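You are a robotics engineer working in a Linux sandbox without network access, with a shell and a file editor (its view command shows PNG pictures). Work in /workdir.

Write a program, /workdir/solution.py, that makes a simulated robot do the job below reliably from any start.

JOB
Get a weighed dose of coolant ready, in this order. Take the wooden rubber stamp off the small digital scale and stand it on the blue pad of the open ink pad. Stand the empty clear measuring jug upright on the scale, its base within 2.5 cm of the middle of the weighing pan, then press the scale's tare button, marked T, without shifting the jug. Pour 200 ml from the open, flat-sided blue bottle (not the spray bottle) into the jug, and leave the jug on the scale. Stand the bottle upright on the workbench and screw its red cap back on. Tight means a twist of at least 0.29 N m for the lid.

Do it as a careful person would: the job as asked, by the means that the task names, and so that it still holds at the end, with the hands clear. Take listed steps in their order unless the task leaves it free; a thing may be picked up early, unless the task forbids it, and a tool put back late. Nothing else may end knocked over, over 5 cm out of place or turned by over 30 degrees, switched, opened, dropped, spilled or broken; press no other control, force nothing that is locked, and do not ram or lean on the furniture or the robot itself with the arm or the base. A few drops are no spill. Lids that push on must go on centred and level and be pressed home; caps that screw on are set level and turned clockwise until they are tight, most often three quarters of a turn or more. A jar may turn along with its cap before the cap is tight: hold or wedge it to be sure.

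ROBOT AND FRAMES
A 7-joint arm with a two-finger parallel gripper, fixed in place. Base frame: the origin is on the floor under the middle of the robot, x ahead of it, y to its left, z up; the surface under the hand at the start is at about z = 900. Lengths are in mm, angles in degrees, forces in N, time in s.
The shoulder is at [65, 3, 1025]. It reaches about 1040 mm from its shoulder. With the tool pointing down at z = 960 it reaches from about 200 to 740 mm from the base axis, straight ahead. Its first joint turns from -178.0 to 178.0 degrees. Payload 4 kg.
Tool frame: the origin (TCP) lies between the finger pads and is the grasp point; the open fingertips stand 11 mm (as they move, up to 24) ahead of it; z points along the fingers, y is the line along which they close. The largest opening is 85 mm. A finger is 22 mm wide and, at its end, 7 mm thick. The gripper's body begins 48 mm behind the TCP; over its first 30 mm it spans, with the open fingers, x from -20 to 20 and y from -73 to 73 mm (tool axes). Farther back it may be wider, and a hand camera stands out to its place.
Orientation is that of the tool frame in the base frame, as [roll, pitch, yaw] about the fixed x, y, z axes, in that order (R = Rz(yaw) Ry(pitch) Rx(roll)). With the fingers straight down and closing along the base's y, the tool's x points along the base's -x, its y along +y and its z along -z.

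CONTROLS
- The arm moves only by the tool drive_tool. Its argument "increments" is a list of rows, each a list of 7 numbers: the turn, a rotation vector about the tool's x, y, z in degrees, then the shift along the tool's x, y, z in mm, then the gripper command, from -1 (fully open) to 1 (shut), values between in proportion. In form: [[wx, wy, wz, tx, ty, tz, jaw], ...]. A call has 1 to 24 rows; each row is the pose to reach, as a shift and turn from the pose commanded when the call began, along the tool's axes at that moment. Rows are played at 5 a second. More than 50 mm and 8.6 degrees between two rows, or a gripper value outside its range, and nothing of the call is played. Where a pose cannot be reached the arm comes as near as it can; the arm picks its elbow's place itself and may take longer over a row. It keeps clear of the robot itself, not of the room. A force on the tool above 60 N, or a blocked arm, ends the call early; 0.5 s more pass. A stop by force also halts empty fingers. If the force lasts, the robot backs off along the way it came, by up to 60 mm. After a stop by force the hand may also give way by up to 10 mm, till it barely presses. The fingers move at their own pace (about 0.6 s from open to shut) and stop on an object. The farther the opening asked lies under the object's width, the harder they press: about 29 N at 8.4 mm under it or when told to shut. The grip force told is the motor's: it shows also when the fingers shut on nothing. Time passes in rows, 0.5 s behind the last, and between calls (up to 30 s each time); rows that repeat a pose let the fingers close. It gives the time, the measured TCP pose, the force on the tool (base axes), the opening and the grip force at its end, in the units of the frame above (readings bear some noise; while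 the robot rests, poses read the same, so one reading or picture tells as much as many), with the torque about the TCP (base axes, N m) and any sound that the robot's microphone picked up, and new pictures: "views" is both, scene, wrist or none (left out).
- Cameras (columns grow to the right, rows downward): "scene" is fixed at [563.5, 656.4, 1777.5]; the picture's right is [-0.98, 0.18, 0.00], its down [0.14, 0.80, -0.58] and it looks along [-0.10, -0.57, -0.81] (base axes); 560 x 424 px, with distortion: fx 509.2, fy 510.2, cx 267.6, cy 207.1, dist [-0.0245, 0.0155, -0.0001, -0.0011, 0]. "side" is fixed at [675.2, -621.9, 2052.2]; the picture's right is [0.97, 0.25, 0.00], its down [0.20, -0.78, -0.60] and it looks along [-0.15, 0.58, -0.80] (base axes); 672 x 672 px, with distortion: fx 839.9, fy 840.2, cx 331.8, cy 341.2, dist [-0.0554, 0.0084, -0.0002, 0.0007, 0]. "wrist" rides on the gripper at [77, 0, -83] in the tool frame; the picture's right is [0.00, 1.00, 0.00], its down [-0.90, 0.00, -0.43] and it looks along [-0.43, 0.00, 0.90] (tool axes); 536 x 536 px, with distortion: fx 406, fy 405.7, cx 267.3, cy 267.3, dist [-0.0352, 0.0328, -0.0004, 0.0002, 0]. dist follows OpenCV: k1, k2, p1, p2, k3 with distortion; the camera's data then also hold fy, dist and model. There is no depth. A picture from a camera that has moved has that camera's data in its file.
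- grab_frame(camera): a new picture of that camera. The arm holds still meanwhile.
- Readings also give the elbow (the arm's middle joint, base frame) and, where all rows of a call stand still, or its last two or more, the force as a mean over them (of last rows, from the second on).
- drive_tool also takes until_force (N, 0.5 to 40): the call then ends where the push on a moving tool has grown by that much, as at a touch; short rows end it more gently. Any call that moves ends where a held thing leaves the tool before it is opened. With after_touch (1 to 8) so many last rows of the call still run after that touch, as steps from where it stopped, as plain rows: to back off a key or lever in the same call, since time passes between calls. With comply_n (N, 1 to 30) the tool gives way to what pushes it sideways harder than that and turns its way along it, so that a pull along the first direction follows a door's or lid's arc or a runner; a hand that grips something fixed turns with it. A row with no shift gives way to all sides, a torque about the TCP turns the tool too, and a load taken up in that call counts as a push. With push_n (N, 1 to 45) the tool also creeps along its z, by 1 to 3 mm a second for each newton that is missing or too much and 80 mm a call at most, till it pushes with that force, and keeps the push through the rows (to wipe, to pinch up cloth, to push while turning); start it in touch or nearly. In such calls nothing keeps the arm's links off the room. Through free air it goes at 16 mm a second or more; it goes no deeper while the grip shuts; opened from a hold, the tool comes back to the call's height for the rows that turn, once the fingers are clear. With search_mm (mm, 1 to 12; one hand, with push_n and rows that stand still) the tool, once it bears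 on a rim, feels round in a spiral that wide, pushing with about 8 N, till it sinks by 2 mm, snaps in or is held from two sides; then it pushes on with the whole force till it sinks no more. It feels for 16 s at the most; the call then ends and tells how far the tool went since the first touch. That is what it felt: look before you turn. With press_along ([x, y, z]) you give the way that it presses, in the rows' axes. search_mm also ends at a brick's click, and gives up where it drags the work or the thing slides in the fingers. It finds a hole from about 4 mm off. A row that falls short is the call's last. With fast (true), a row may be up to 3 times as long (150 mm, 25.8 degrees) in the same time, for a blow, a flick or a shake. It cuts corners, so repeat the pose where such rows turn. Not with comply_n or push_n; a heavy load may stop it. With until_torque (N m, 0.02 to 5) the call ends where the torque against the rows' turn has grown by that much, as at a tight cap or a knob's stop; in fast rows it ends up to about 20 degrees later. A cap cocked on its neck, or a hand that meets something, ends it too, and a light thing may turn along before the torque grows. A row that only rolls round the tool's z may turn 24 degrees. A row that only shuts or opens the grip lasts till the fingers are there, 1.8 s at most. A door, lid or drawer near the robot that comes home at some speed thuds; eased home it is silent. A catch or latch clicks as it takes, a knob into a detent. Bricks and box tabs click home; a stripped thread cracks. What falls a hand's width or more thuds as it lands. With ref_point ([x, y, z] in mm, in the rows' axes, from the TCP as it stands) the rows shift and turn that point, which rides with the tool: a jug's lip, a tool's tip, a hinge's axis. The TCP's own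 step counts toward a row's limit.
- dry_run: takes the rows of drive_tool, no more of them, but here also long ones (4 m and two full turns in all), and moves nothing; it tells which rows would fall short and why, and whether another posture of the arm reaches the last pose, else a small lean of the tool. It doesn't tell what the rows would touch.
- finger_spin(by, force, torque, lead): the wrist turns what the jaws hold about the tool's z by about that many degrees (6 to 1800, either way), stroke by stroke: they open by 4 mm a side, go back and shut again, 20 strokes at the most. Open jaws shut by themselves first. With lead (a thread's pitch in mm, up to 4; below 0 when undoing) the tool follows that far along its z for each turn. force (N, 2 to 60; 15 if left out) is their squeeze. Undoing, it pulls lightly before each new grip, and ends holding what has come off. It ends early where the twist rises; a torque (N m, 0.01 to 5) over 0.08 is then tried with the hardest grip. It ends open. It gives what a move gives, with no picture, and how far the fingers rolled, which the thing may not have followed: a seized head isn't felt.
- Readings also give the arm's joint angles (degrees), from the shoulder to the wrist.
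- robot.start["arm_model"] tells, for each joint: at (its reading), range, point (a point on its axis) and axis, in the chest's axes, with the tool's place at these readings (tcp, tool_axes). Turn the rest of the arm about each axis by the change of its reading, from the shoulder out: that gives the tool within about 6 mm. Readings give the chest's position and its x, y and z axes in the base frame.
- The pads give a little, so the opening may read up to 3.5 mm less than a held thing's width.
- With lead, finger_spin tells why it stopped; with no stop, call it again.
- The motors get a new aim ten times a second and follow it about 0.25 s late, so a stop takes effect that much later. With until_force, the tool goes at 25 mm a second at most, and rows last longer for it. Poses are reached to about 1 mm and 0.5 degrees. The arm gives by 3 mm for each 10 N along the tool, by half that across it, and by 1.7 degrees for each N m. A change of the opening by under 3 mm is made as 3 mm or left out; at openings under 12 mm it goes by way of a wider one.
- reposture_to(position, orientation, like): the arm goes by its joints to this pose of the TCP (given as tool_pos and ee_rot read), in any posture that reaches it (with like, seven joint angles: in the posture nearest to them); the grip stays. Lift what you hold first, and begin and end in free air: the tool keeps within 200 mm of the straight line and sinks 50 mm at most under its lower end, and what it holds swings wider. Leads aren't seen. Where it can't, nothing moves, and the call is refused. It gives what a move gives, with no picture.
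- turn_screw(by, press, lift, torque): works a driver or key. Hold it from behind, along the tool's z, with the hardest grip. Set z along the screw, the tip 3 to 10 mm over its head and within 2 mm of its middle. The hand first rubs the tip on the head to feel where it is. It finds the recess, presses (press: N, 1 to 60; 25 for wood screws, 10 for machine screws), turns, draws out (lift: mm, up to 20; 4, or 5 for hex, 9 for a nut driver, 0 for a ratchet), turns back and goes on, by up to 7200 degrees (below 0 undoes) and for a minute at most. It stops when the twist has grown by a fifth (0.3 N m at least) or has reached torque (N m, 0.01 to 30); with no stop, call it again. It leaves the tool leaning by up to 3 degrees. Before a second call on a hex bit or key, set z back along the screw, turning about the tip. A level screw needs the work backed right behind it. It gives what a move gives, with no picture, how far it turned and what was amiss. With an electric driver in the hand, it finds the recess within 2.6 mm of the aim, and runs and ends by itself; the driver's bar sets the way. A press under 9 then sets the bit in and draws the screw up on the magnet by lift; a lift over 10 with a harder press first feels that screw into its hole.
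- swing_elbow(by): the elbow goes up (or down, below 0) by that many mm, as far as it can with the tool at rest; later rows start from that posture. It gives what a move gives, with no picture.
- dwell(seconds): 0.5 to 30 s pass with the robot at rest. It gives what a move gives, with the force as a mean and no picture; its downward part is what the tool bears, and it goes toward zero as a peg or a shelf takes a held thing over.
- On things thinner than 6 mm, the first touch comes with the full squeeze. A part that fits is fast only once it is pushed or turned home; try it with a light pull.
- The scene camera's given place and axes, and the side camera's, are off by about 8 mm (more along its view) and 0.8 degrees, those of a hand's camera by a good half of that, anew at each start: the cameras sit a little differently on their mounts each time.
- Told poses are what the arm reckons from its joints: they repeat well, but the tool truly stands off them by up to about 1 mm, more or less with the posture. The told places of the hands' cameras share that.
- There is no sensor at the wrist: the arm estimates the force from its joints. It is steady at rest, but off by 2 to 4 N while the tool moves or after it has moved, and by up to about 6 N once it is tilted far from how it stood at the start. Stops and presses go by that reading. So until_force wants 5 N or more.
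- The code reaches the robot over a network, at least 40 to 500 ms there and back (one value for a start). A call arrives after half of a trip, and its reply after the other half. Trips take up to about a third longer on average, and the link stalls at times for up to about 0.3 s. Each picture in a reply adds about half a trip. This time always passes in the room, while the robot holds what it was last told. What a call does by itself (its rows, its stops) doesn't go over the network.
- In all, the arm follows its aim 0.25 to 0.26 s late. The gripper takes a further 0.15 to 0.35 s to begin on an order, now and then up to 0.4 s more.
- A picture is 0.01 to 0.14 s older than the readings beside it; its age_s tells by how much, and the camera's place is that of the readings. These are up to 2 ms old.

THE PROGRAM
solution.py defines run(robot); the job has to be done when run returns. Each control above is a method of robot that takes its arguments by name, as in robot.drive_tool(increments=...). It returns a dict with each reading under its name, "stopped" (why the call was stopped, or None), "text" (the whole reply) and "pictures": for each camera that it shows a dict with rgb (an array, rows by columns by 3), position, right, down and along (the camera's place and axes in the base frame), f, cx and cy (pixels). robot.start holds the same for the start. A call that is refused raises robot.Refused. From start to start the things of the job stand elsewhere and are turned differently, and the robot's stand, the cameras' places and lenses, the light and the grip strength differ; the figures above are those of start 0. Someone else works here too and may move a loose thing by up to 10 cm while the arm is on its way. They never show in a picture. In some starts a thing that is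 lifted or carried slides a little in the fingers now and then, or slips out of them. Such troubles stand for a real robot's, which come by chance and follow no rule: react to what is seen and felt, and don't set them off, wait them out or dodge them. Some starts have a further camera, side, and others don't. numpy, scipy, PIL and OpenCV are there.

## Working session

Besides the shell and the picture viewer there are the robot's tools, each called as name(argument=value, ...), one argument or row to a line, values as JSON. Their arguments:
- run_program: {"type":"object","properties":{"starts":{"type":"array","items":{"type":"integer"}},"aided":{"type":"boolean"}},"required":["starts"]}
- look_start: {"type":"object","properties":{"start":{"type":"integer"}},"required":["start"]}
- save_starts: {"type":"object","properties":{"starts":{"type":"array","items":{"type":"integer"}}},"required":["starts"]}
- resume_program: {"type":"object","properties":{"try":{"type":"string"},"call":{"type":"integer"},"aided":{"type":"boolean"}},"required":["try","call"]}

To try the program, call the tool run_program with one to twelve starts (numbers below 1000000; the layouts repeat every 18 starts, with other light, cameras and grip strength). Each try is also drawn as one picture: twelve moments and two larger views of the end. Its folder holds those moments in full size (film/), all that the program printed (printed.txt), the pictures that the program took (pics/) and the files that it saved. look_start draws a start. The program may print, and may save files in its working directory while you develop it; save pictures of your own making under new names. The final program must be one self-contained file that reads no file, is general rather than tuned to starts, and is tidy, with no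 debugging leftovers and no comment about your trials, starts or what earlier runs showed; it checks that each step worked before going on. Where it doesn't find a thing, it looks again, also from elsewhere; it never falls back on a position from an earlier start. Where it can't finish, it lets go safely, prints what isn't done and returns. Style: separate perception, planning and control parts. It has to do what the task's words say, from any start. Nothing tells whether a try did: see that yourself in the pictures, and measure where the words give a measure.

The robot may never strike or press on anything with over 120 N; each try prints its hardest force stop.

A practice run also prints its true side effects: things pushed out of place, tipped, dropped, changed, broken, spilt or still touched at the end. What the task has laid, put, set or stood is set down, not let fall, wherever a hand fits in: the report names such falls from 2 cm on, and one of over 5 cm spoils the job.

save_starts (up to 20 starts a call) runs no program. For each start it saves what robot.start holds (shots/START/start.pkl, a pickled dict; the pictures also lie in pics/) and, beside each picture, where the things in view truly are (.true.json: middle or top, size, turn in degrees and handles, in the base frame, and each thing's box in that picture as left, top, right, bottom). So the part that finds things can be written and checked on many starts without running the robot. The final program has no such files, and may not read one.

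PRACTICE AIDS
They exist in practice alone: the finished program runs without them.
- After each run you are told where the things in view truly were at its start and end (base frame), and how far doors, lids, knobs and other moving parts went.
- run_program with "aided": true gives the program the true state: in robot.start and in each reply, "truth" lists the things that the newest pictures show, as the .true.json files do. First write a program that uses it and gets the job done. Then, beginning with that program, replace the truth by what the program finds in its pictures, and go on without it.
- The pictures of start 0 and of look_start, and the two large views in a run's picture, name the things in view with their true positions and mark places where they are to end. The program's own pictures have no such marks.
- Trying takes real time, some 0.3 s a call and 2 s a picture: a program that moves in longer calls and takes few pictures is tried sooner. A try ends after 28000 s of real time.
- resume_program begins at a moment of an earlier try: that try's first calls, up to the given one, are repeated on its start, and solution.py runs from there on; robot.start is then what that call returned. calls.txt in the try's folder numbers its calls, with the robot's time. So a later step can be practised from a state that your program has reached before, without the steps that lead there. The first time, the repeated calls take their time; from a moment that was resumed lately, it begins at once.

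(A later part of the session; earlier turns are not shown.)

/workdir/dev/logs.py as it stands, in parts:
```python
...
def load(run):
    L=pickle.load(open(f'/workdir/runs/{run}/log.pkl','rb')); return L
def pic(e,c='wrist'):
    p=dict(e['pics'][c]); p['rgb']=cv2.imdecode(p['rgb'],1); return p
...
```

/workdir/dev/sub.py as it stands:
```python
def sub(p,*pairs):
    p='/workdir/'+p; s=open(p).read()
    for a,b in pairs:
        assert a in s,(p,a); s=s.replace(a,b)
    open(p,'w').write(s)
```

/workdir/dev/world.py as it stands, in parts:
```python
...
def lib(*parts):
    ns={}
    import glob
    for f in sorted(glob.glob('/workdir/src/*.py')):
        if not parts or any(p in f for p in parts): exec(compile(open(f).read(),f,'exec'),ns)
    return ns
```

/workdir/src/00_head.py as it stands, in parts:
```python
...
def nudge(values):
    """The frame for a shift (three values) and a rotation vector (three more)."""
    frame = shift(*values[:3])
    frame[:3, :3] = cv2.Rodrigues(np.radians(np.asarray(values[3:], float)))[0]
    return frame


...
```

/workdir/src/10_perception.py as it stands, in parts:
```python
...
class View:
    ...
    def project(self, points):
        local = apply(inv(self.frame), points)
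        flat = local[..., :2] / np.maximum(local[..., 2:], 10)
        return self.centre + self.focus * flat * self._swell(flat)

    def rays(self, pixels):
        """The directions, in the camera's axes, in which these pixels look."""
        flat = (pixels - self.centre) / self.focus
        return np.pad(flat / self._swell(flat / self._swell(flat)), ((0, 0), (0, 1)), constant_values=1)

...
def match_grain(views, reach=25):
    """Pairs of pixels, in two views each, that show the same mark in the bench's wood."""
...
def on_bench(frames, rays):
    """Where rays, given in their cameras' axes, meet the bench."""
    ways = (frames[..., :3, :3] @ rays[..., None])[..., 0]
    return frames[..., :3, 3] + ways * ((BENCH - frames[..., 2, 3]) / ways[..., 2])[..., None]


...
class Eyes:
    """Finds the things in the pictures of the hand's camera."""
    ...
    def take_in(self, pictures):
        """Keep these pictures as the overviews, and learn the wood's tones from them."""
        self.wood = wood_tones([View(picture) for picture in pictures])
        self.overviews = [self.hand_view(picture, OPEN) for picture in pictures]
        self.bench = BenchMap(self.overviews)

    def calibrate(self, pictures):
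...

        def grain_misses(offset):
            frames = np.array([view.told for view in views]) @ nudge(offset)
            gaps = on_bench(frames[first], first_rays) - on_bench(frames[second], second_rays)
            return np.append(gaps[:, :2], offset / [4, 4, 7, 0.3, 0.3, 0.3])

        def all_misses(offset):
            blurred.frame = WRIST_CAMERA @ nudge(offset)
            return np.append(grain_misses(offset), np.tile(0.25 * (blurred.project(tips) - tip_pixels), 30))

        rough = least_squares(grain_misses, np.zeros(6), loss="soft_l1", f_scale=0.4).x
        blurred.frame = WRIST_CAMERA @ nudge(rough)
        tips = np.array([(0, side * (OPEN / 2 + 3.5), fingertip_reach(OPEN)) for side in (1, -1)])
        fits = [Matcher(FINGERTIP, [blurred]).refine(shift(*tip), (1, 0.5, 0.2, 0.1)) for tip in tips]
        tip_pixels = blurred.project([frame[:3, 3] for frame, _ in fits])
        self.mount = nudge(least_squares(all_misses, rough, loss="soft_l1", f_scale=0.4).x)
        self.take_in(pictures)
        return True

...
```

```bash
cd /workdir && cat src/40_job.py; cat dev/watch.py dev/rec.py
```

```text
class Handler:
    """Looks for things and handles them, keeping track of where they are and of the way back."""

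    LOOSE = ("scale", "pad", "stamp", "jug", "bottle", "cap")

    def __init__(self, robot):
        self.kinematics = Kinematics(robot.start["chest position"])
        self.arm = Arm(robot, self.kinematics)
        self.eyes = Eyes()
        self.cameras = [name for name in ("wrist", "side", "scene") if name in robot.start["pictures"]]
        self.places = {}            # the frame of each thing, as last seen
        self.doubtful = set()       # things that may not be there any more
        self.vouched = set()        # things that were doubted, but had not moved
        self.planner = Planner(self.kinematics, self.places)
        self.held = None            # the name of the thing in the hand, and the plan that took it
        self.grams = 0              # the scale's last reading
        self.way_back = []          # actions that, last one first, put things back and free the hand

    # ---- moving

    def travel(self, posture):
        spheres, ignore = hand_spheres(self.arm.gap), ()
        if self.held:
            name, plan = self.held
            spheres, ignore = laden_spheres(name, plan.grip, plan.width), (name,)
        all_known = self.places.keys() - self.doubtful >= set(self.LOOSE)
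        floor = OVER_CLUTTER if all_known else OVER_THINGS if self.places else OVER_ALL
        route = self.planner.route(self.arm.joints, posture, spheres, ignore, floor=floor)
        self.follow(need(route, "the arm has no free way"))

    def follow(self, route):
        for stop in route:
            if self.held:
                self.way_back.append(partial(self.arm.repose, self.arm.joints))
            self.arm.repose(stop)
            self.check_hold()

    def advance(self, *keys, pace=0.8):
        for key in keys:
            self.mark(pace)
            self.arm.move(key, pace=pace)
            self.check_hold()

    def mark(self, pace=1.0):
        self.way_back.append(partial(self.arm.move, self.arm.tool, pace=pace))

    def go_back(self):
        while self.way_back:
            self.way_back.pop()()
            self.check_hold()

    # ---- looking

    def look(self):
        load = []
        if self.held:
            name, plan = self.held
            load = [apply(inv(plan.grip), part * [1.15, 1.15, 1.03]) for part in LOOKS[name].body if name != "jug"]
        return self.eyes.hand_view(self.arm.picture("wrist"), self.arm.gap, load)

    def look_round(self):
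        """Pictures of the whole bench from above."""
        self.arm.grip(OPEN)
        headings = np.linspace(-68, 60, 5)
        reach = min(6 * self.planner.leeway, 12) * self.planner.chance.uniform(-0.5, 1)
        here = self.kinematics.bearing_to(self.arm.tool[:3, 3])
        self.travel(self.kinematics.overview(np.clip(here, headings[0], headings[-1])))
        pictures = []
        for heading in headings[::-1] if here > 0 else headings:
            self.arm.repose(self.kinematics.overview(heading, reach))
            pictures.append(self.arm.picture("wrist"))
        return pictures

    def visit(self, name, frame, distance, swing):
        """Bring the hand's camera to a view of a thing at this frame, if there is such a view."""
        point = apply(frame, LOOKS[name].probes.mean(0) / 2)
        posture = self.planner.viewpoint(point, self.arm.joints, distance, swing, (name, "stamp", "scale"))
        if posture is not None:
            self.arm.grip(OPEN)
            self.travel(posture)

    def standing_loose(self):
        """The loose things that are not in the hand. A capped bottle goes by its cap."""
        apart_from = [self.held and self.held[0], cap_is_on_neck(self.places) and "bottle"]
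        return [name for name in self.LOOSE if name not in apart_from]

    def confirm(self, *names, slack=12.0):
        """Check in a new picture that these things are still in their places, and note just where."""
        view = self.look()
        others = [name for name in self.standing_loose() if name not in names]
        for name in [*names, *others]:
            old = self.places[name]
            found = self.eyes.fit(name, [view], old)
            if name in self.vouched and found is None:
                continue
            if name in others:
                if found is None and view.covers(old) and self.eyes.has_moved(name, view, self.places):
                    self.doubtful.add(name)
            elif found is None or apart(found, old)[0] > slack:
                self.doubtful.add(name)
            else:
                self.places[name] = found
        self.settle_doubts()

    def settle_doubts(self):
        need(not self.doubtful, f"not where it was: the {', the '.join(sorted(self.doubtful))}")

    def outlooks(self, name):
        """Where a lost thing may be, and from which side to look: first about its old place."""
        if name in self.places:
            yield from ((self.places[name], swing) for swing in (0, 50, -50))
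        views = [self.eyes.hand_view(picture, OPEN) for picture in self.look_round()]
        yield from itertools.product(self.eyes.hunches(name, views, self.places)[:3], (-25, 25))

    def locate(self, name):
        """Look for a thing until it is found."""
        for frame, swing in self.outlooks(name):
            self.visit(name, frame, 440, swing)
            found = self.eyes.find(name, [self.look()], self.places, frame[:3, 3], 180)
            if found is not None:
                unmoved = name in self.places and apart(found, self.places[name])[0] < 6
                (self.vouched.add if unmoved else self.vouched.discard)(name)
                self.doubtful.discard(name)
                self.places[name] = found
                return
        raise Setback(f"the {name} is not to be seen")

    def weigh(self, likely=range(1000)):
        """The scale's reading, by the first camera that shows a likely one, or None."""
        for camera in self.cameras:
            if camera == "wrist":
                grams = Display.read(self.look(), self.places["scale"], 10)
            else:
                grams = Display.read(View(self.arm.picture(camera)), self.places["scale"], 36)
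            if grams in likely:
                self.grams = grams
                return grams
        return None

    # ---- handling

    def come_up(self, plan, name, *beside):
        """Bring the hand before a thing, looking at two stops that all is still in its place."""
        self.arm.grip(plan.opening)
        self.travel(plan.posture)
        self.confirm(name, *beside)
        self.advance(self.places[name] @ plan.lead[1], pace=1.0)
        self.confirm(name, *beside)

    def check_hold(self):
        if self.held:
            name, plan = self.held
            need(abs(self.arm.gap - plan.width) < 4.2, f"the {name} is not in the fingers as it should be")

    def take(self, name, plan):
        """Grasp a thing and lift it to the first frame of its way."""
        self.come_up(plan, name)
        self.vouched.discard(name)
        self.doubtful.add(name)
        for key in [*plan.lead[2:], plan.grip]:
            self.mark()
            need(not self.arm.feel(self.places[name] @ key, 9), f"the hand met something at the {name}")
        self.doubtful.discard(name)
        self.arm.grip(0)
        self.held = name, plan
        self.way_back.append(partial(self.set_down, self.arm.tool))
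        self.check_hold()
        self.arm.move(shift(*self.arm.tool[:2, 3] - (plan.way[0] @ plan.grip)[:2, 3]) @ plan.way[0] @ plan.grip, pace=0.6)
        self.check_hold()

    def set_down(self, tool):
        """Lower the held thing till it stands, with the tool about at this frame, and let go."""
        height = self.arm.tool[2, 3] - tool[2, 3]
        if height > 3:
            self.arm.move(shift(z=min(28, height)) @ tool, pace=0.8)
            for force in (5, 7):
                self.arm.feel(shift(z=-14) @ tool, force, 2.5)
                if self.arm.tool[2, 3] < tool[2, 3] + 9:
                    break
        self.release()

    def release(self):
        self.arm.grip(self.held[1].opening)
        self.held = None

    def withdraw(self, distance=RETREAT):
        self.way_back = []
        self.arm.move(self.arm.tool @ shift(z=-distance))

    def transfer(self, name, plan, onto=None):
        """Move a thing by a plan, and see where it stands then."""
        self.take(name, plan)
        self.advance(*(plan.way[1:-1] @ plan.grip))
        goal = plan.way[-1]
        if onto:
            on_it = inv(self.places[onto]) @ goal
            self.confirm(onto)
            goal = self.places[onto] @ on_it
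        self.mark()
        self.set_down(goal @ plan.grip)
        self.places[name] = goal
        self.withdraw()
        self.confirm(name)

    def recover(self):
        """Put back what is held, and bring the hand into the open."""
        while self.way_back:
            try:
                if self.held:
                    name, plan = self.held
                    self.doubtful.add(name)
                    self.arm.wait(0.5)
                    if self.arm.gap < plan.width / 2:
                        self.places[name] = standing(ground(self.places, [self.arm.tool[:3, 3]])[0], 0)
                        self.held, self.way_back = None, [partial(self.arm.rise_to, self.arm.tool[2, 3] + 60)]
                self.go_back()
            except Exception as setback:
                print(f"While backing off: {setback}.")


class Job(Handler):
    """The steps of the job. Each looks before it acts, checks its result and can be done anew."""

    def __init__(self, robot):
        super().__init__(robot)
        self.surveyed = self.tared = self.dosed = self.tight = self.inspected = False
        self.first_places = {}

    def open_steps(self):
        """The steps that remain, in their order, each with its purpose."""
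        steps = [(self.surveyed, self.survey, "find the things"),
                 (self.surveyed and stamp_is_on_pad(self.places), self.move_stamp, "stand the stamp on the ink pad"),
                 (self.surveyed and jug_is_on_pan(self.places), self.move_jug, "stand the jug on the scale"),
                 (self.tared, self.tare, "tare the scale"),
                 (self.dosed, self.pour, "pour the dose and stand the bottle on the bench"),
                 (self.surveyed and cap_is_on_neck(self.places), self.put_cap_on, "screw the cap on"),
                 (self.tight, self.tighten_cap, "tighten the cap"),
                 (self.inspected, self.inspect, "check the result")]
        return [(step, purpose) for done, step, purpose in steps if not done]

    def survey(self):
        pictures = self.look_round()
        self.eyes.calibrate(pictures)
        self.places.update(self.eyes.find_all(self.places))
        scale = need(self.places.get("scale"), "the scale is not to be seen")
        for frame, distance, swing in ((scale @ shift(260, 80), 480, 0), (scale, 400, -55), (scale, 400, 55)):
            self.visit("scale", frame, distance, swing)
            pictures.append(self.arm.picture("wrist"))
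        need(self.eyes.calibrate(pictures), "the hand's camera cannot be calibrated")
        self.places.update(self.eyes.find_all(self.places))
        for name in self.LOOSE:
            if name not in self.places:
                self.locate(name)
        self.first_places = dict(self.places)
        self.surveyed = True

    def move_stamp(self):
        self.transfer("stamp", need(self.planner.stamp_to_pad(self.arm.joints), "the pad is out of reach"), "pad")
        need(stamp_is_on_pad(self.places), "the stamp is not squarely on the pad")

    def move_jug(self):
        self.transfer("jug", need(self.planner.jug_to_scale(self.arm.joints), "the jug is out of reach"), "scale")
        self.tared = self.tared and self.grams > 2
        need(jug_is_on_pan(self.places), "the jug is not in the middle of the pan")

    def tare(self):
        plan = need(self.planner.press(self.arm.joints), "the tare button is out of reach")
        self.come_up(plan, "scale", "jug")
        self.mark()
        pressed = self.places["scale"] @ plan.grip @ shift(z=9)
        need(self.arm.feel(pressed, 6, 2.5), "the fingers missed the button")
        self.withdraw(HOVER)
        self.arm.grip(OPEN)
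        self.confirm("jug")
        need(self.weigh(range(2)), "the scale does not show zero")
        self.tared = True

    def restand_bottle(self):
        known = [self.first_places[name][:3, 3] for name in ("bottle", "jug")]
        plan = self.planner.restand_bottle(partial(self.eyes.bench.bare, known=known), self.arm.joints)
        self.transfer("bottle", need(plan, "there is no room to take the bottle"))

    def pour(self):
        pour = self.planner.pour()
        if pour is None:
            self.restand_bottle()
            pour = need(self.planner.pour(), "there is no room to take the bottle")
        self.places["bottle"] = pour.bottle
        self.take("bottle", pour.plan)
        self.follow(pour.route)
        arc = PourArc(self.places["scale"], self.places["jug"], BODY_GRIP, pour.side)
        doser = Doser(self.arm, arc, pour.last_tilt, self.weigh, self.grams)
        self.way_back.append(partial(doser.swing_to, SAFE_TILT))
        for tilt in (SAFE_TILT, FIRST_TILT):
            doser.swing_to(tilt)
            self.watch_jug()
        print(f"The scale shows {doser.pour()} g.")
        self.dosed = True
        self.go_back()
        self.confirm("bottle")

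    def watch_jug(self):
        """The held bottle hides the jug from the hand's camera, so the fixed ones must check on it."""
        pictures = [] if "jug" in self.vouched else [self.arm.picture(camera) for camera in self.cameras[1:]]
        if any(self.eyes.jug_has_moved(picture, self.places) for picture in pictures):
            self.doubtful.add("jug")
        self.settle_doubts()

    def put_cap_on(self):
        if self.planner.capping_posture() is None:
            self.restand_bottle()
        self.take("cap", need(self.planner.lift_cap(self.arm.joints), "the cap is out of reach"))
        self.travel(need(self.planner.capping_posture(), "the neck is out of reach"))
        self.confirm("bottle")
        above = self.arm.tool[2, 3]
        self.seat_cap()
        self.held, self.places["cap"] = None, self.places["bottle"] @ shift(z=CAP_HOME)
        self.way_back = [partial(self.arm.rise_to, above), partial(self.arm.grip, OPEN)]
        self.twist(self.arm.joints[6] - self.kinematics.LOW[6], 14, min(0.7 * self.arm.squeeze, 25), 0.24)
        self.go_back()
        self.confirm("cap")

    def seat_cap(self):
        """Set the held cap on the neck, dabbing round the aim in a spiral till it sinks."""
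        cap = self.eyes.held_cap(self.arm.picture("wrist"), self.arm.gap, self.held[1].grip)
        seat = shift(*apply(self.places["bottle"], (0, 0, CAP_SEAT)) - cap[:3, 3]) @ self.arm.tool
        self.mark()
        for dab in range(30):
            aim = shift(*0.75 * np.sqrt(dab) * turn("z", 137.5 * dab)[:3, 0]) @ seat
            self.arm.move(shift(z=21) @ aim, pace=0.6)
            need(self.arm.feel(shift(z=-10) @ aim, 6, 2.0), "the cap missed the neck")
            self.check_hold()
            if self.arm.tool[2, 3] < seat[2, 3] + 6:
                return
        raise Setback("the cap does not go onto the neck")

    def twist(self, degrees, step, push, torque):
        """Turn clockwise under a push, and tell whether the twist grew to this torque."""
        self.arm.hold_still(4, push_n=float(push))
        self.arm.roll(degrees, step, push_n=float(push), until_torque=torque)
        reached = "torque" in (self.arm.stopped or "")
        self.arm.hold_still(3, push_n=2)
        return reached

    def tighten_cap(self):
        """Twist the cap by its top, where a hard push holds the bottle fast on the bench."""
        self.travel(need(self.planner.capping_posture("cap"), "the cap is out of reach"))
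        firm_strokes = 0
        for _ in range(6):
            self.confirm("cap")
            touch = shift(*self.places["cap"][:3, 3]) @ shift(z=CAP_HEIGHT + 24) @ hand(yaw_of(self.arm.tool))
            self.way_back = [partial(self.arm.rise_to, self.arm.tool[2, 3]), partial(self.arm.grip, OPEN)]
            self.arm.grip(22)
            self.arm.move(shift(z=16) @ touch, pace=0.6)
            need(self.arm.feel(shift(z=-8) @ touch, 6, 2.0), "the fingers missed the cap")
            firm_strokes += self.twist(50, 4, 45, TIGHT + 0.1)
            self.go_back()
            if firm_strokes == 2:
                self.confirm("cap")
                self.tight = True
                return
        raise Setback("the cap does not get tight")

    def inspect(self):
        views = [self.eyes.hand_view(picture, OPEN) for picture in self.look_round()]
        for name in self.standing_loose():
            found = self.eyes.fit(name, views, self.places[name])
            if name not in self.vouched and (found is None or apart(found, self.places[name])[0] > 9):
                self.doubtful.add(name)
        self.settle_doubts()
        self.inspected = True

    def work(self):
        """Do the open steps, beginning anew after a setback, and return those that remain."""
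        setbacks = Counter()
        while self.open_steps() and max(setbacks.values(), default=0) < 6:
            try:
                for name in filter(self.doubtful.__contains__, self.LOOSE):
                    self.locate(name)
                self.open_steps()[0][0]()
                self.vouched.clear()
                self.planner.leeway = 0
            except Exception as setback:
                print(f"Setback: {setback}.")
                purpose = self.open_steps()[0][1]
                self.planner.leeway = setbacks[purpose]
                setbacks[purpose] += 1
                self.recover()
        return self.open_steps()


def stamp_is_on_pad(places):
    foot = apply(inv(places["pad"]) @ places["stamp"], slab(62, 32, 1, 0))
    return bool((np.abs(foot[:, :2]) < (47, 28)).all())


def jug_is_on_pan(places):
    return bool(norm((places["jug"] - places["scale"])[:2, 3]) < 15)


def cap_is_on_neck(places):
    return bool(places["cap"][2, 3] > BENCH + CAP_HOME / 2)


def run(robot):
    for _, purpose in Job(robot).work():
        print(f"Not done: {purpose}.")


# ---------------------------------------------------------------- dev: compare with the truth, log extras
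_N=dict(stamp='rubber stamp',jug='measuring jug',bottle='coolant bottle',cap='lid',pad='ink',scale='bench scale pan')
def _true(name):
    t=REC.T.get(_N[name])
    if t is None: return np.full(3,np.nan)
    if 'top' in t: return np.array([*t['top'][:2],900.])
    p=np.array([*t['centre'][:2],t['foot_top_z'][0]])
    return p-14*turn('z',t.get('yaw',0))[:3,0] if name=='jug' else p
def _say(*a): print('   ',round(REC.last['clock']),*a); print('##',*a,file=REC.f)
def _wrap(cls,name):
    def deco(f):
        old=getattr(cls,name)
        def _w(self,*a,**k): return f(self,lambda:old(self,*a,**k),*a)
        setattr(cls,name,_w)
    return deco
@_wrap(Job,'survey')
def _(self,go):
    go(); _say('survey',{n:round(float(norm(f[:3,3]-_true(n))),1) if n in _N else apply(inv(self.places['scale']),f[:3,3])[:2].round().tolist() for n,f in self.places.items()},'mount',self.eyes.mount[:3,3])
@_wrap(Handler,'confirm')
def _(self,go,*names):
    try: go()
    finally: print('## confirm',{n:round(float(norm(self.places[n][:3,3]-_true(n))),1) for n in {*names,*self.doubtful}},self.doubtful or '',file=REC.f)
@_wrap(Handler,'locate')
def _(self,go,name):
    old=self.places.get(name,np.eye(4))
    try: go()
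    finally: new=self.places.get(name,np.eye(4)); _say('locate',name,'moved',round(apart(old,new)[0]),'error',new[:3,3]-_true(name),'tilt',REC.T.get(_N[name],{}).get('tilt'))
@_wrap(Doser,'_tip')
def _(self,go,tilt):
    n=len(REC.log)
    try: go()
    finally: _D.append(f"{self.arm.clock%100:.1f}:{self.tilt:.1f}({REC.T.get('coolant bottle',{}).get('tilt','')})={self.grams}"+'*'*(len(REC.log)-n-1))
@_wrap(Doser,'pour')
def _(self,go):
    global _D; _D=[]
    try: return go()
    finally: print('##',*_D,file=REC.f); _say('squeeze',self.arm.squeeze,'onset',next((d[5:] for d in _D if d.rstrip('*')[-2:]!='=0'),None),'last',*[d.split('=')[1] for d in _D[-7:]],'fallbacks',sum('*' in d for d in _D),'of',len(_D))

def _rel(job):
    job.arm.picture('wrist'); return (REC.T['lid']['yaw']-REC.T['coolant bottle']['yaw']) if 'lid' in REC.T else 0
_TW=[]
@_wrap(Job,'twist')
def _(self,go,*a):
    r=_rel(self) if not _TW else _TW[0]
    if not _TW: _TW.append(r)
    q=self.arm.joints[6]; ok=go(); _TW.append(f"{(r-_rel(self))%360:.0f}{'+' if ok else '-'}({q-self.arm.joints[6]:.0f})"); return ok
@_wrap(Job,'tighten_cap')
def _(self,go):
    try: go()
    finally: _say('dabs',sum('seat_cap/feel' in e['where'] for e in REC.log),'turns',*_TW[1:])


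# ---------------------------------------------------------------- dev recorder
import pickle as _pk, sys as _sys, time as _time, traceback as _tb
np.set_printoptions(precision=1, suppress=True, linewidth=200)
class Rec:
    def __init__(s, robot):
        s.r = robot; s.start = robot.start; s.Refused = robot.Refused; s.log = []; s.T = {}; s.last = robot.start; s.f = open('trace.txt', 'w')
        s.note('start', {}, robot.start)
    def note(s, name, kw, rep):
        t = rep.get('truth')
        if t:
            for x in (t['things'] if isinstance(t, dict) else t): s.T[x['name']] = x
        if 'tool_pos' in rep: s.last = rep
        fr = _sys._getframe(); st = []
        while fr: st.append(fr.f_code.co_name); fr = fr.f_back
        st = [x for x in st[2:][::-1] if x[0] not in '<_' and x not in ('run', 'main', 'attempt', 'picture', 'work')]
        e = dict(name=name, where='/'.join(st), kw=kw, T=dict(s.T), rep={k: v for k, v in s.last.items() if k not in ('pictures', 'truth')}, taken=rep.get('taken'))
        e['pics'] = {c: {**p, 'rgb': cv2.imencode('.png', p['rgb'], [cv2.IMWRITE_PNG_COMPRESSION, 0])[1]} for c, p in (rep.get('pictures') or {}).items()}
        J = globals().get('JOB')
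        if J is not None and hasattr(J, 'places'): e['places'] = dict(J.places)
        s.log.append(e)
        r = s.last
        if name == 'grab_frame': line = '      picture ' + kw['camera']
        else:
            extra = [l[:150] for l in rep.get('text', '').split('\n') if l.split(':')[0] not in ('clock', 'tool_pos', 'ee_rot', 'wrist_force', 'moment', 'finger_gap', 'finger_force', 'joint angles', 'elbow', 'chest position', 'chest axes', 'mean force') and not l.startswith('joints allow')]
            line = f"{r['clock']:.1f} {name[:6]} p{r['tool_pos']} F{r['wrist_force']} Mz{r['moment'][2]} gap {r['finger_gap']}/{r['finger_force']} q{[round(x) for x in r['joint angles']]} {extra or ''}"
        if 'like' in kw: line += ' miss %.0f' % np.abs(np.subtract(kw['like'], r['joint angles'])).max()
        print(len(s.log) - 1, e['where'], line, file=s.f, flush=True)
    def __getattr__(s, name):
        f = getattr(s.r, name)
        def call(**kw):
            try: rep = f(**kw)
            except s.Refused as x:
                print('REFUSED', name, x, np.round(kw.get('like',0)), file=s.f, flush=True); raise
            s.note(name, kw, rep); return rep
        return call
_init = Job.__init__
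def _new_init(self, robot):
    global JOB
    JOB = self; _init(self, robot)
Job.__init__ = _new_init
_run = run
def run(robot):
    global REC
    REC = Rec(robot); t = _time.time()
    try: globals().get('dev_run', _run)(REC)
    except Exception: _tb.print_exc(file=_sys.stdout)
    finally:
        _pk.dump(REC.log, open('log.pkl', 'wb')); print('calls', len(REC.log), 'pictures', sum(len(e['pics']) for e in REC.log), 'clock', REC.last['clock'], 'real', round(_time.time() - t), 'cpu', round(_time.process_time()))
```

```bash
cd /workdir && cat tmp/t14.py dev/logs.py dev/sub.py dev/build.sh; ls runs
```

```text
import sys,time; sys.path.insert(0,'/workdir/dev')
from logs import *
ns=lib(); globals().update({k:v for k,v in ns.items() if k not in('load',)}); np.set_printoptions(precision=1)
for r in sys.argv[1:]:
    L=load(r); ey=Eyes(); pics=[pic(e) for i,e in enumerate(L[:80]) if ('survey' in e['where'] and 'wrist' in e['pics'])][:5]
    P=full([e for e in L if 'survey' in e['where']][-1]['T'],ns); t=time.time()
    ok=ey.calibrate(pics); Q=ey.find_all({})
    print(r,ok,ey.mount[:3,3],{n:round(apart(Q[n],P[n])[0]) if n in Q else None for n in P},'hunch',[round(apart(h,P['jug'])[0]) for h in ey.hunches('jug',ey.overviews,Q)],round(time.time()-t))
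import pickle,cv2,sys,glob,numpy as np
sys.path.insert(0,'/workdir/dev')
from world import *
np.set_printoptions(precision=1,suppress=True,linewidth=200)
def load(run):
    L=pickle.load(open(f'/workdir/runs/{run}/log.pkl','rb')); return L
def pic(e,c='wrist'):
    p=dict(e['pics'][c]); p['rgb']=cv2.imdecode(p['rgb'],1); return p
def save(name,rgb): cv2.imwrite(f'/workdir/tmp/{name}.png',np.ascontiguousarray(rgb[...,::-1]))
def montage(name,ims,cols,w,labels=None):
    t=[]
    for i,im in enumerate(ims):
        im=cv2.resize(im,(w,int(w*ims[0].shape[0]/ims[0].shape[1])),interpolation=cv2.INTER_AREA if w<im.shape[1] else cv2.INTER_CUBIC)
        if im.ndim==2: im=np.dstack([im]*3)
        im=np.ascontiguousarray(im)
        if labels: cv2.putText(im,str(labels[i]),(2,12),0,.42,(255,255,0),1)
        t.append(im)
    t+=[t[0]*0]*(-len(t)%cols)
    save(name,np.vstack([np.hstack(t[i:i+cols]) for i in range(0,len(t),cols)]))
def project(p,pts):
    R=np.array([p['right'],p['down'],p['along']]); K=np.array([[p['f'],0,p['cx']],[0,p['fy'],p['cy']],[0,0,1]])
    q=(np.atleast_2d(pts)-p['position'])@R.T
    return cv2.projectPoints(q,np.zeros(3),np.zeros(3),K,np.array(p['dist']))[0][:,0]
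def sub(p,*pairs):
    p='/workdir/'+p; s=open(p).read()
    for a,b in pairs:
        assert a in s,(p,a); s=s.replace(a,b)
    open(p,'w').write(s)
#!/bin/bash
# usage: build.sh [dev parts...]
cd /workdir; cat src/*.py > solution.py
for p in "$@"; do cat dev/$p.py >> solution.py; done
python -m py_compile solution.py && wc -l solution.py; rm -rf __pycache__
002_start0
003_start0
004_start0
005_start0
006_start0
007_start0
008_start0
009_start0
010_start0
011_start1
011_start2
011_start3
012_start1
012_start2
012_start3
012_start4
012_start5
012_start6
014_start10
014_start13
014_start14
014_start16
014_start17
014_start2
014_start3
014_start4
014_start5
014_start6
014_start7
014_start9
015_start14
016_start14
017_start14
018_start14
```

```bash
cd /workdir && cat dev/world.py | head -60; ls tmp/t*.py | xargs grep -l calibrate; cat > tmp/t25.py <<'E'
import sys,time; sys.path.insert(0,'/workdir/dev')
from logs import *
ns=lib(); globals().update({k:v for k,v in ns.items() if k not in('load',)}); np.set_printoptions(precision=1)
out={}
for r in sys.argv[1:]:
    L=load(r); pics=[pic(e) for i,e in enumerate(L[:80]) if ('survey' in e['where'] and 'wrist' in e['pics'])]
    del L
    for n in (5,8):
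        ey=Eyes(); ey.take_in(pics[:n]); views=ey.overviews
        pairs = [(i, views[i].rays(a)[0], j, views[j].rays(b)[0]) for i, a, j, b in match_grain(views)]
        out[r,n]=(np.array([v.told for v in views]),pairs); print(r,n,len(pics),len(pairs))
pickle.dump(out,open('/workdir/tmp/pairs.pkl','wb'))
E
python tmp/t25.py 014_start2 014_start3 014_start4 014_start5 014_start6 014_start7 014_start9 014_start10 014_start14 014_start16 014_start17
```

```text
"""true places for a start, as the program's frames"""
import sys; sys.path.insert(0,'/workdir/dev')
import numpy as np
def places_from(T,ns):
    standing,shift,apply=ns['standing'],ns['shift'],ns['apply']
    P={}
    def foot(t): return [t['centre'][0],t['centre'][1],t['foot_top_z'][0]]
    if 'bench scale pan' in T: t=T['bench scale pan']; P['scale']=standing([*t['top'][:2],900],t['yaw']+90)
    elif 'bench scale' in T: t=T['bench scale']; P['scale']=standing(foot(t),t['yaw']+90)@shift(18)
    if 'rubber stamp' in T: t=T['rubber stamp']; P['stamp']=standing(foot(t),t['yaw'])
    if 'ink' in T: t=T['ink']; P['pad']=standing([*t['top'][:2],900],t['yaw'])
    if 'measuring jug' in T: t=T['measuring jug']; P['jug']=standing(foot(t),t['yaw'])@shift(-14)
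    if 'coolant bottle' in T: t=T['coolant bottle']; P['bottle']=standing(foot(t),t['yaw'])
    if 'lid' in T: t=T['lid']; P['cap']=standing(foot(t),0)
    if 'folder bending handle' in T:
        t=T['folder bending handle']; a=t['axis']; P['folder']=standing([*t['handles'][0][:2],900],np.degrees(np.arctan2(a[1],a[0]))-90)
    return P
def full(T,ns):
    P=places_from(T,ns); S=P['scale']; shift=ns['shift']
    P.setdefault('cap',S@shift(-84,340)); P.setdefault('folder',S@shift(-138,490)); P['spray']=S@shift(390,-154); P.setdefault('stamp',S@shift(0,0,18))
    return P
def lib(*parts):
    ns={}
    import glob
    for f in sorted(glob.glob('/workdir/src/*.py')):
        if not parts or any(p in f for p in parts): exec(compile(open(f).read(),f,'exec'),ns)
    return ns
tmp/t11.py
tmp/t14.py
tmp/t4.py
tmp/t5.py
tmp/t7.py
014_start2 5 35 136
014_start2 8 35 404
014_start3 5 13 249
014_start3 8 13 1071
014_start4 5 8 107
014_start4 8 8 613
014_start5 5 8 231
014_start5 8 8 727
014_start6 5 13 102
014_start6 8 13 343
014_start7 5 8 161
014_start7 8 8 531Traceback (most recent call last):
  File "/workdir/tmp/t25.py", line 9, in <module>
    ey=Eyes(); ey.take_in(pics[:n]); views=ey.overviews
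               ~~~~~~~~~~^^^^^^^^^^
  File "/workdir/src/10_perception.py", line 318, in take_in
    self.wood = wood_tones([View(picture) for picture in pictures])
                ~~~~~~~~~~^^^^^^^^^^^^^^^^^^^^^^^^^^^^^^^^^^^^^^^^^
  File "/workdir/src/10_perception.py", line 223, in wood_tones
    tones = np.vstack([view.tones[::4, ::4].reshape(-1, 3) for view in views])
    return _nx.concatenate(arrs, 0, dtype=dtype, casting=casting)
           ~~~~~~~~~~~~~~~^^^^^^^^^^^^^^^^^^^^^^^^^^^^^^^^^^^^^^^
ValueError: need at least one array to concatenate
```

```bash
cd /workdir && sed -i 's/    del L/    del L\n    if not pics: print(r,"none"); continue/' tmp/t25.py && python tmp/t25.py 014_start2 014_start3 014_start4 014_start5 014_start6 014_start7 014_start10 014_start13 014_start14 014_start16 014_start17 | tail -12; cat > tmp/t26.py <<'E'
import sys,time; sys.path.insert(0,'/workdir/dev')
from logs import *
ns=lib(); globals().update({k:v for k,v in ns.items() if k not in('load',)}); np.set_printoptions(precision=2)
D=pickle.load(open('/workdir/tmp/pairs.pkl','rb'))
for k,(told,pairs) in D.items():
    first, first_rays, second, second_rays = map(np.array, zip(*pairs))
    S=np.array([4, 4, 7, 0.3, 0.3, 0.3])
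    def gaps(offset):
        frames = told @ nudge(offset)
        return (on_bench(frames[first], first_rays) - on_bench(frames[second], second_rays))[:,:2]
    f=lambda o: np.append(gaps(o),o/S)
    a=least_squares(f, np.zeros(6), loss="soft_l1", f_scale=0.4).x
    def soft(r): return r/(1+(r/0.8)**2)**0.25
    b=least_squares(lambda o: np.append(soft(gaps(o)),o/S), np.zeros(6)).x
    print(k,a,b,'med',np.median(norm(gaps(a),axis=1)).round(2),np.median(norm(gaps(b),axis=1)).round(2),'out',(norm(gaps(b),axis=1)>2).mean().round(2))
E
python tmp/t26.py
```

```text
014_start7 5 8 161
014_start7 8 8 531
014_start10 5 8 122
014_start10 8 8 540
014_start13 5 35 277
014_start13 8 35 1105
014_start14 5 8 106
014_start14 8 8 419
014_start16 5 8 167
014_start16 8 8 642
014_start17 5 8 61
014_start17 8 8 294
('014_start2', 5) [  0.68  95.68 127.93  -0.01   0.29  -0.08] [ 1.16  0.2  10.05  0.02  0.27 -0.08] med 0.49 0.53 out 0.05
('014_start2', 8) [-0.93 -3.17  5.77  0.05  0.22 -0.39] [-0.88 -3.08  5.83  0.05  0.22 -0.38] med 0.77 0.77 out 0.06
('014_start3', 5) [ 0.54 12.05  3.53  0.3   0.22  0.4 ] [-0.92  5.35 -4.79  0.28  0.19  0.19] med 0.43 0.46 out 0.0
('014_start3', 8) [-3.21  4.44 -7.43  0.37  0.14 -0.14] [-3.19  4.39 -7.44  0.37  0.14 -0.14] med 0.38 0.38 out 0.0
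('014_start4', 5) [5.12 3.96 8.18 0.05 0.16 0.05] [ 4.31  1.15  4.63  0.06  0.16 -0.05] med 0.69 0.7 out 0.01
('014_start4', 8) [3.61 4.5  9.97 0.02 0.24 0.02] [3.61 4.49 9.96 0.02 0.24 0.02] med 0.82 0.82 out 0.04
('014_start5', 5) [-0.31 -5.4  -1.52 -0.27 -0.13  0.5 ] [-2.26 -2.97  1.4  -0.26 -0.16  0.23] med 0.58 0.59 out 0.0
('014_start5', 8) [-2.33 -0.    5.49 -0.26 -0.04  0.4 ] [-2.33  0.    5.49 -0.26 -0.04  0.4 ] med 0.53 0.53 out 0.0
('014_start6', 5) [ 1.92  1.18 -1.    0.3   0.03  0.04] [ 1.83  0.94 -1.06  0.28  0.03  0.03] med 0.48 0.48 out 0.03
('014_start6', 8) [ 5.4  -2.24 -5.62  0.31  0.05  0.48] [ 5.26 -2.36 -5.66  0.3   0.05  0.46] med 0.77 0.75 out 0.08
('014_start7', 5) [-6.56 -0.95  1.51  0.14 -0.04  0.03] [-5.44 -0.89  1.67  0.14 -0.03  0.18] med 0.36 0.37 out 0.01
('014_start7', 8) [-4.54  1.38  5.2   0.09 -0.01  0.3 ] [-4.53  1.38  5.2   0.09 -0.01  0.3 ] med 0.36 0.36 out 0.01
('014_start10', 5) [ 1.05  5.44 -2.49 -0.25 -0.1  -0.04] [ 1.02  3.2  -5.37 -0.25 -0.1  -0.05] med 0.44 0.44 out 0.01
('014_start10', 8) [ 0.81  3.85 -4.9  -0.22  0.02  0.15] [ 0.81  3.85 -4.89 -0.22  0.02  0.15] med 0.61 0.61 out 0.01
('014_start13', 5) [-3.64 10.52  0.94 -0.57  0.25 -0.36] [-2.08  5.1  -6.15 -0.56  0.27 -0.14] med 0.65 0.65 out 0.01
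('014_start13', 8) [-2.77 10.58 -3.7  -0.26  0.28 -0.21] [-2.74 10.26 -3.83 -0.28  0.28 -0.2 ] med 0.81 0.79 out 0.13
('014_start14', 5) [-2.51 -0.94  3.66 -0.38 -0.31  0.1 ] [-2.29 -1.11  3.14 -0.36 -0.31  0.14] med 0.5 0.51 out 0.01
('014_start14', 8) [-4.27 -2.65  3.37 -0.48 -0.22  0.04] [-4.27 -2.63  3.36 -0.48 -0.22  0.04] med 0.67 0.67 out 0.03
('014_start16', 5) [ 3.23 -0.15  0.84  0.28  0.53 -0.01] [ 2.67 -0.25  0.83  0.28  0.52 -0.1 ] med 0.39 0.38 out 0.01
('014_start16', 8) [-1.64 -3.22 -3.59  0.31  0.6  -0.45] [-1.63 -3.22 -3.6   0.31  0.6  -0.45] med 0.47 0.47 out 0.02
('014_start17', 5) [ 0.43  0.83  6.15 -0.23  0.26 -0.05] [ 0.41  0.02  4.91 -0.21  0.25 -0.07] med 0.65 0.67 out 0.08
('014_start17', 8) [-1.05  1.57  7.09 -0.24  0.3  -0.11] [-1.05  1.57  7.09 -0.24  0.3  -0.11] med 0.53 0.53 out 0.05
```

```bash
cd /workdir && python - <<'E'
import sys; sys.path.insert(0,'dev')
from sub import sub
sub('src/10_perception.py',
("""            gaps = on_bench(frames[first], first_rays) - on_bench(frames[second], second_rays)
            return np.append(gaps[:, :2], offset / [4, 4, 7, 0.3, 0.3, 0.3])
""","""            gaps = on_bench(frames[first], first_rays) - on_bench(frames[second], second_rays)
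            return np.append(tamed(gaps[:, :2]), offset / [4, 4, 7, 0.3, 0.3, 0.3])
"""),
("np.tile(0.25 * (blurred.project(tips) - tip_pixels), 30))","np.tile(tamed(0.25 * (blurred.project(tips) - tip_pixels)), 30))"),
("""        def grain_misses(offset):""","""        def tamed(misses):
            return misses / (1 + (misses / 0.8) ** 2) ** 0.25

        def grain_misses(offset):"""),
("""least_squares(grain_misses, np.zeros(6), loss="soft_l1", f_scale=0.4).x""","least_squares(grain_misses, np.zeros(6)).x"),
("""least_squares(all_misses, rough, loss="soft_l1", f_scale=0.4).x""","least_squares(all_misses, rough).x"))
E
python tmp/t14.py 014_start2 014_start13 014_start6 014_start3 014_start17; cat tmp/t11.py | head -20
```

```text
014_start2 True [-2.1 -1.1  8.5] {'scale': 1, 'stamp': 1, 'pad': 1, 'jug': 2, 'bottle': 2, 'folder': 1, 'cap': 0, 'spray': 14} hunch [2, 318, 218, 231] 10
014_start13 True [-4.3  5.4 -4.3] {'scale': 2, 'stamp': 2, 'pad': 2, 'jug': 5, 'bottle': 3, 'cap': 3, 'folder': 4, 'spray': 13} hunch [5, 639, 580, 397] 11
014_start6 True [ 1.5 -1.3 -2.8] {'scale': 2, 'stamp': 2, 'pad': 2, 'jug': 1, 'bottle': 2, 'cap': None, 'folder': 0, 'spray': None} hunch [1, 707, 479, 582, 218] 9
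014_start3 True [-3.5  4.2 -6.5] {'scale': 3, 'stamp': 4, 'pad': 2, 'jug': 4, 'bottle': 3, 'cap': 3, 'folder': 4, 'spray': 10} hunch [4, 565, 708] 9
014_start17 True [-1.3  2.2  7.5] {'scale': 1, 'stamp': 1, 'pad': 2, 'jug': 1, 'bottle': 1, 'cap': 1, 'folder': 1, 'spray': None} hunch [1, 595, 248] 7
import sys,time; sys.path.insert(0,'/workdir/dev')
from logs import *
ns=lib(); globals().update({k:v for k,v in ns.items() if k not in('load',)}); np.set_printoptions(precision=2)
for s in range(1,7):
    L=load(f'012_start{s}'); ey=Eyes(); t=time.time()
    ey.calibrate([pic(e) for i,e in enumerate(L) if ('survey' in e['where'] and e['pics']) or i==0])
    print(s,'ref',np.load(f'tmp/cal{s}.npy')[:6],'rough',ey.info[0],'final',ey.mount[:3,3],Rotation.from_matrix(ey.mount[:3,:3]).as_rotvec(degrees=True),round(time.time()-t,1))
    for e in [e for e in L if 'wrist' in e['pics'] and 'put_cap_on' in e['where'] and 35<e['rep']['finger_gap']<42][:3]:
        v=ey.hand_view(pic(e),e['rep']['finger_gap']); tool=v.told@inv(WRIST_CAMERA); g=tool@inv(shift(z=CAP_GRIP)@hand(0))
        m=Matcher(LOOKS['cap'],[v]); f,sc=m.refine(g,(2,2,1,1,.5,.25),plane=g@shift(z=11)@turn('x',90)); r=inv(tool)@f
        t=e['T']['lid']; print('    cap',apply(r,(0,0,11)),'tilt %.1f'%np.degrees(r[0,2]),'score %.2f'%sc,'true',apply(inv(tool),t['centre']),t['tilt'])
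```

```bash
cd /workdir && dev/build.sh rec watch && python dev/fake.py 0 2>&1 | tail -5
```

```text
1903 solution.py
The scale shows 199 g.
== 0 time 332 worst (23, 'hand', 0, 212) ['restand', (1, 95)] cpu 1
```

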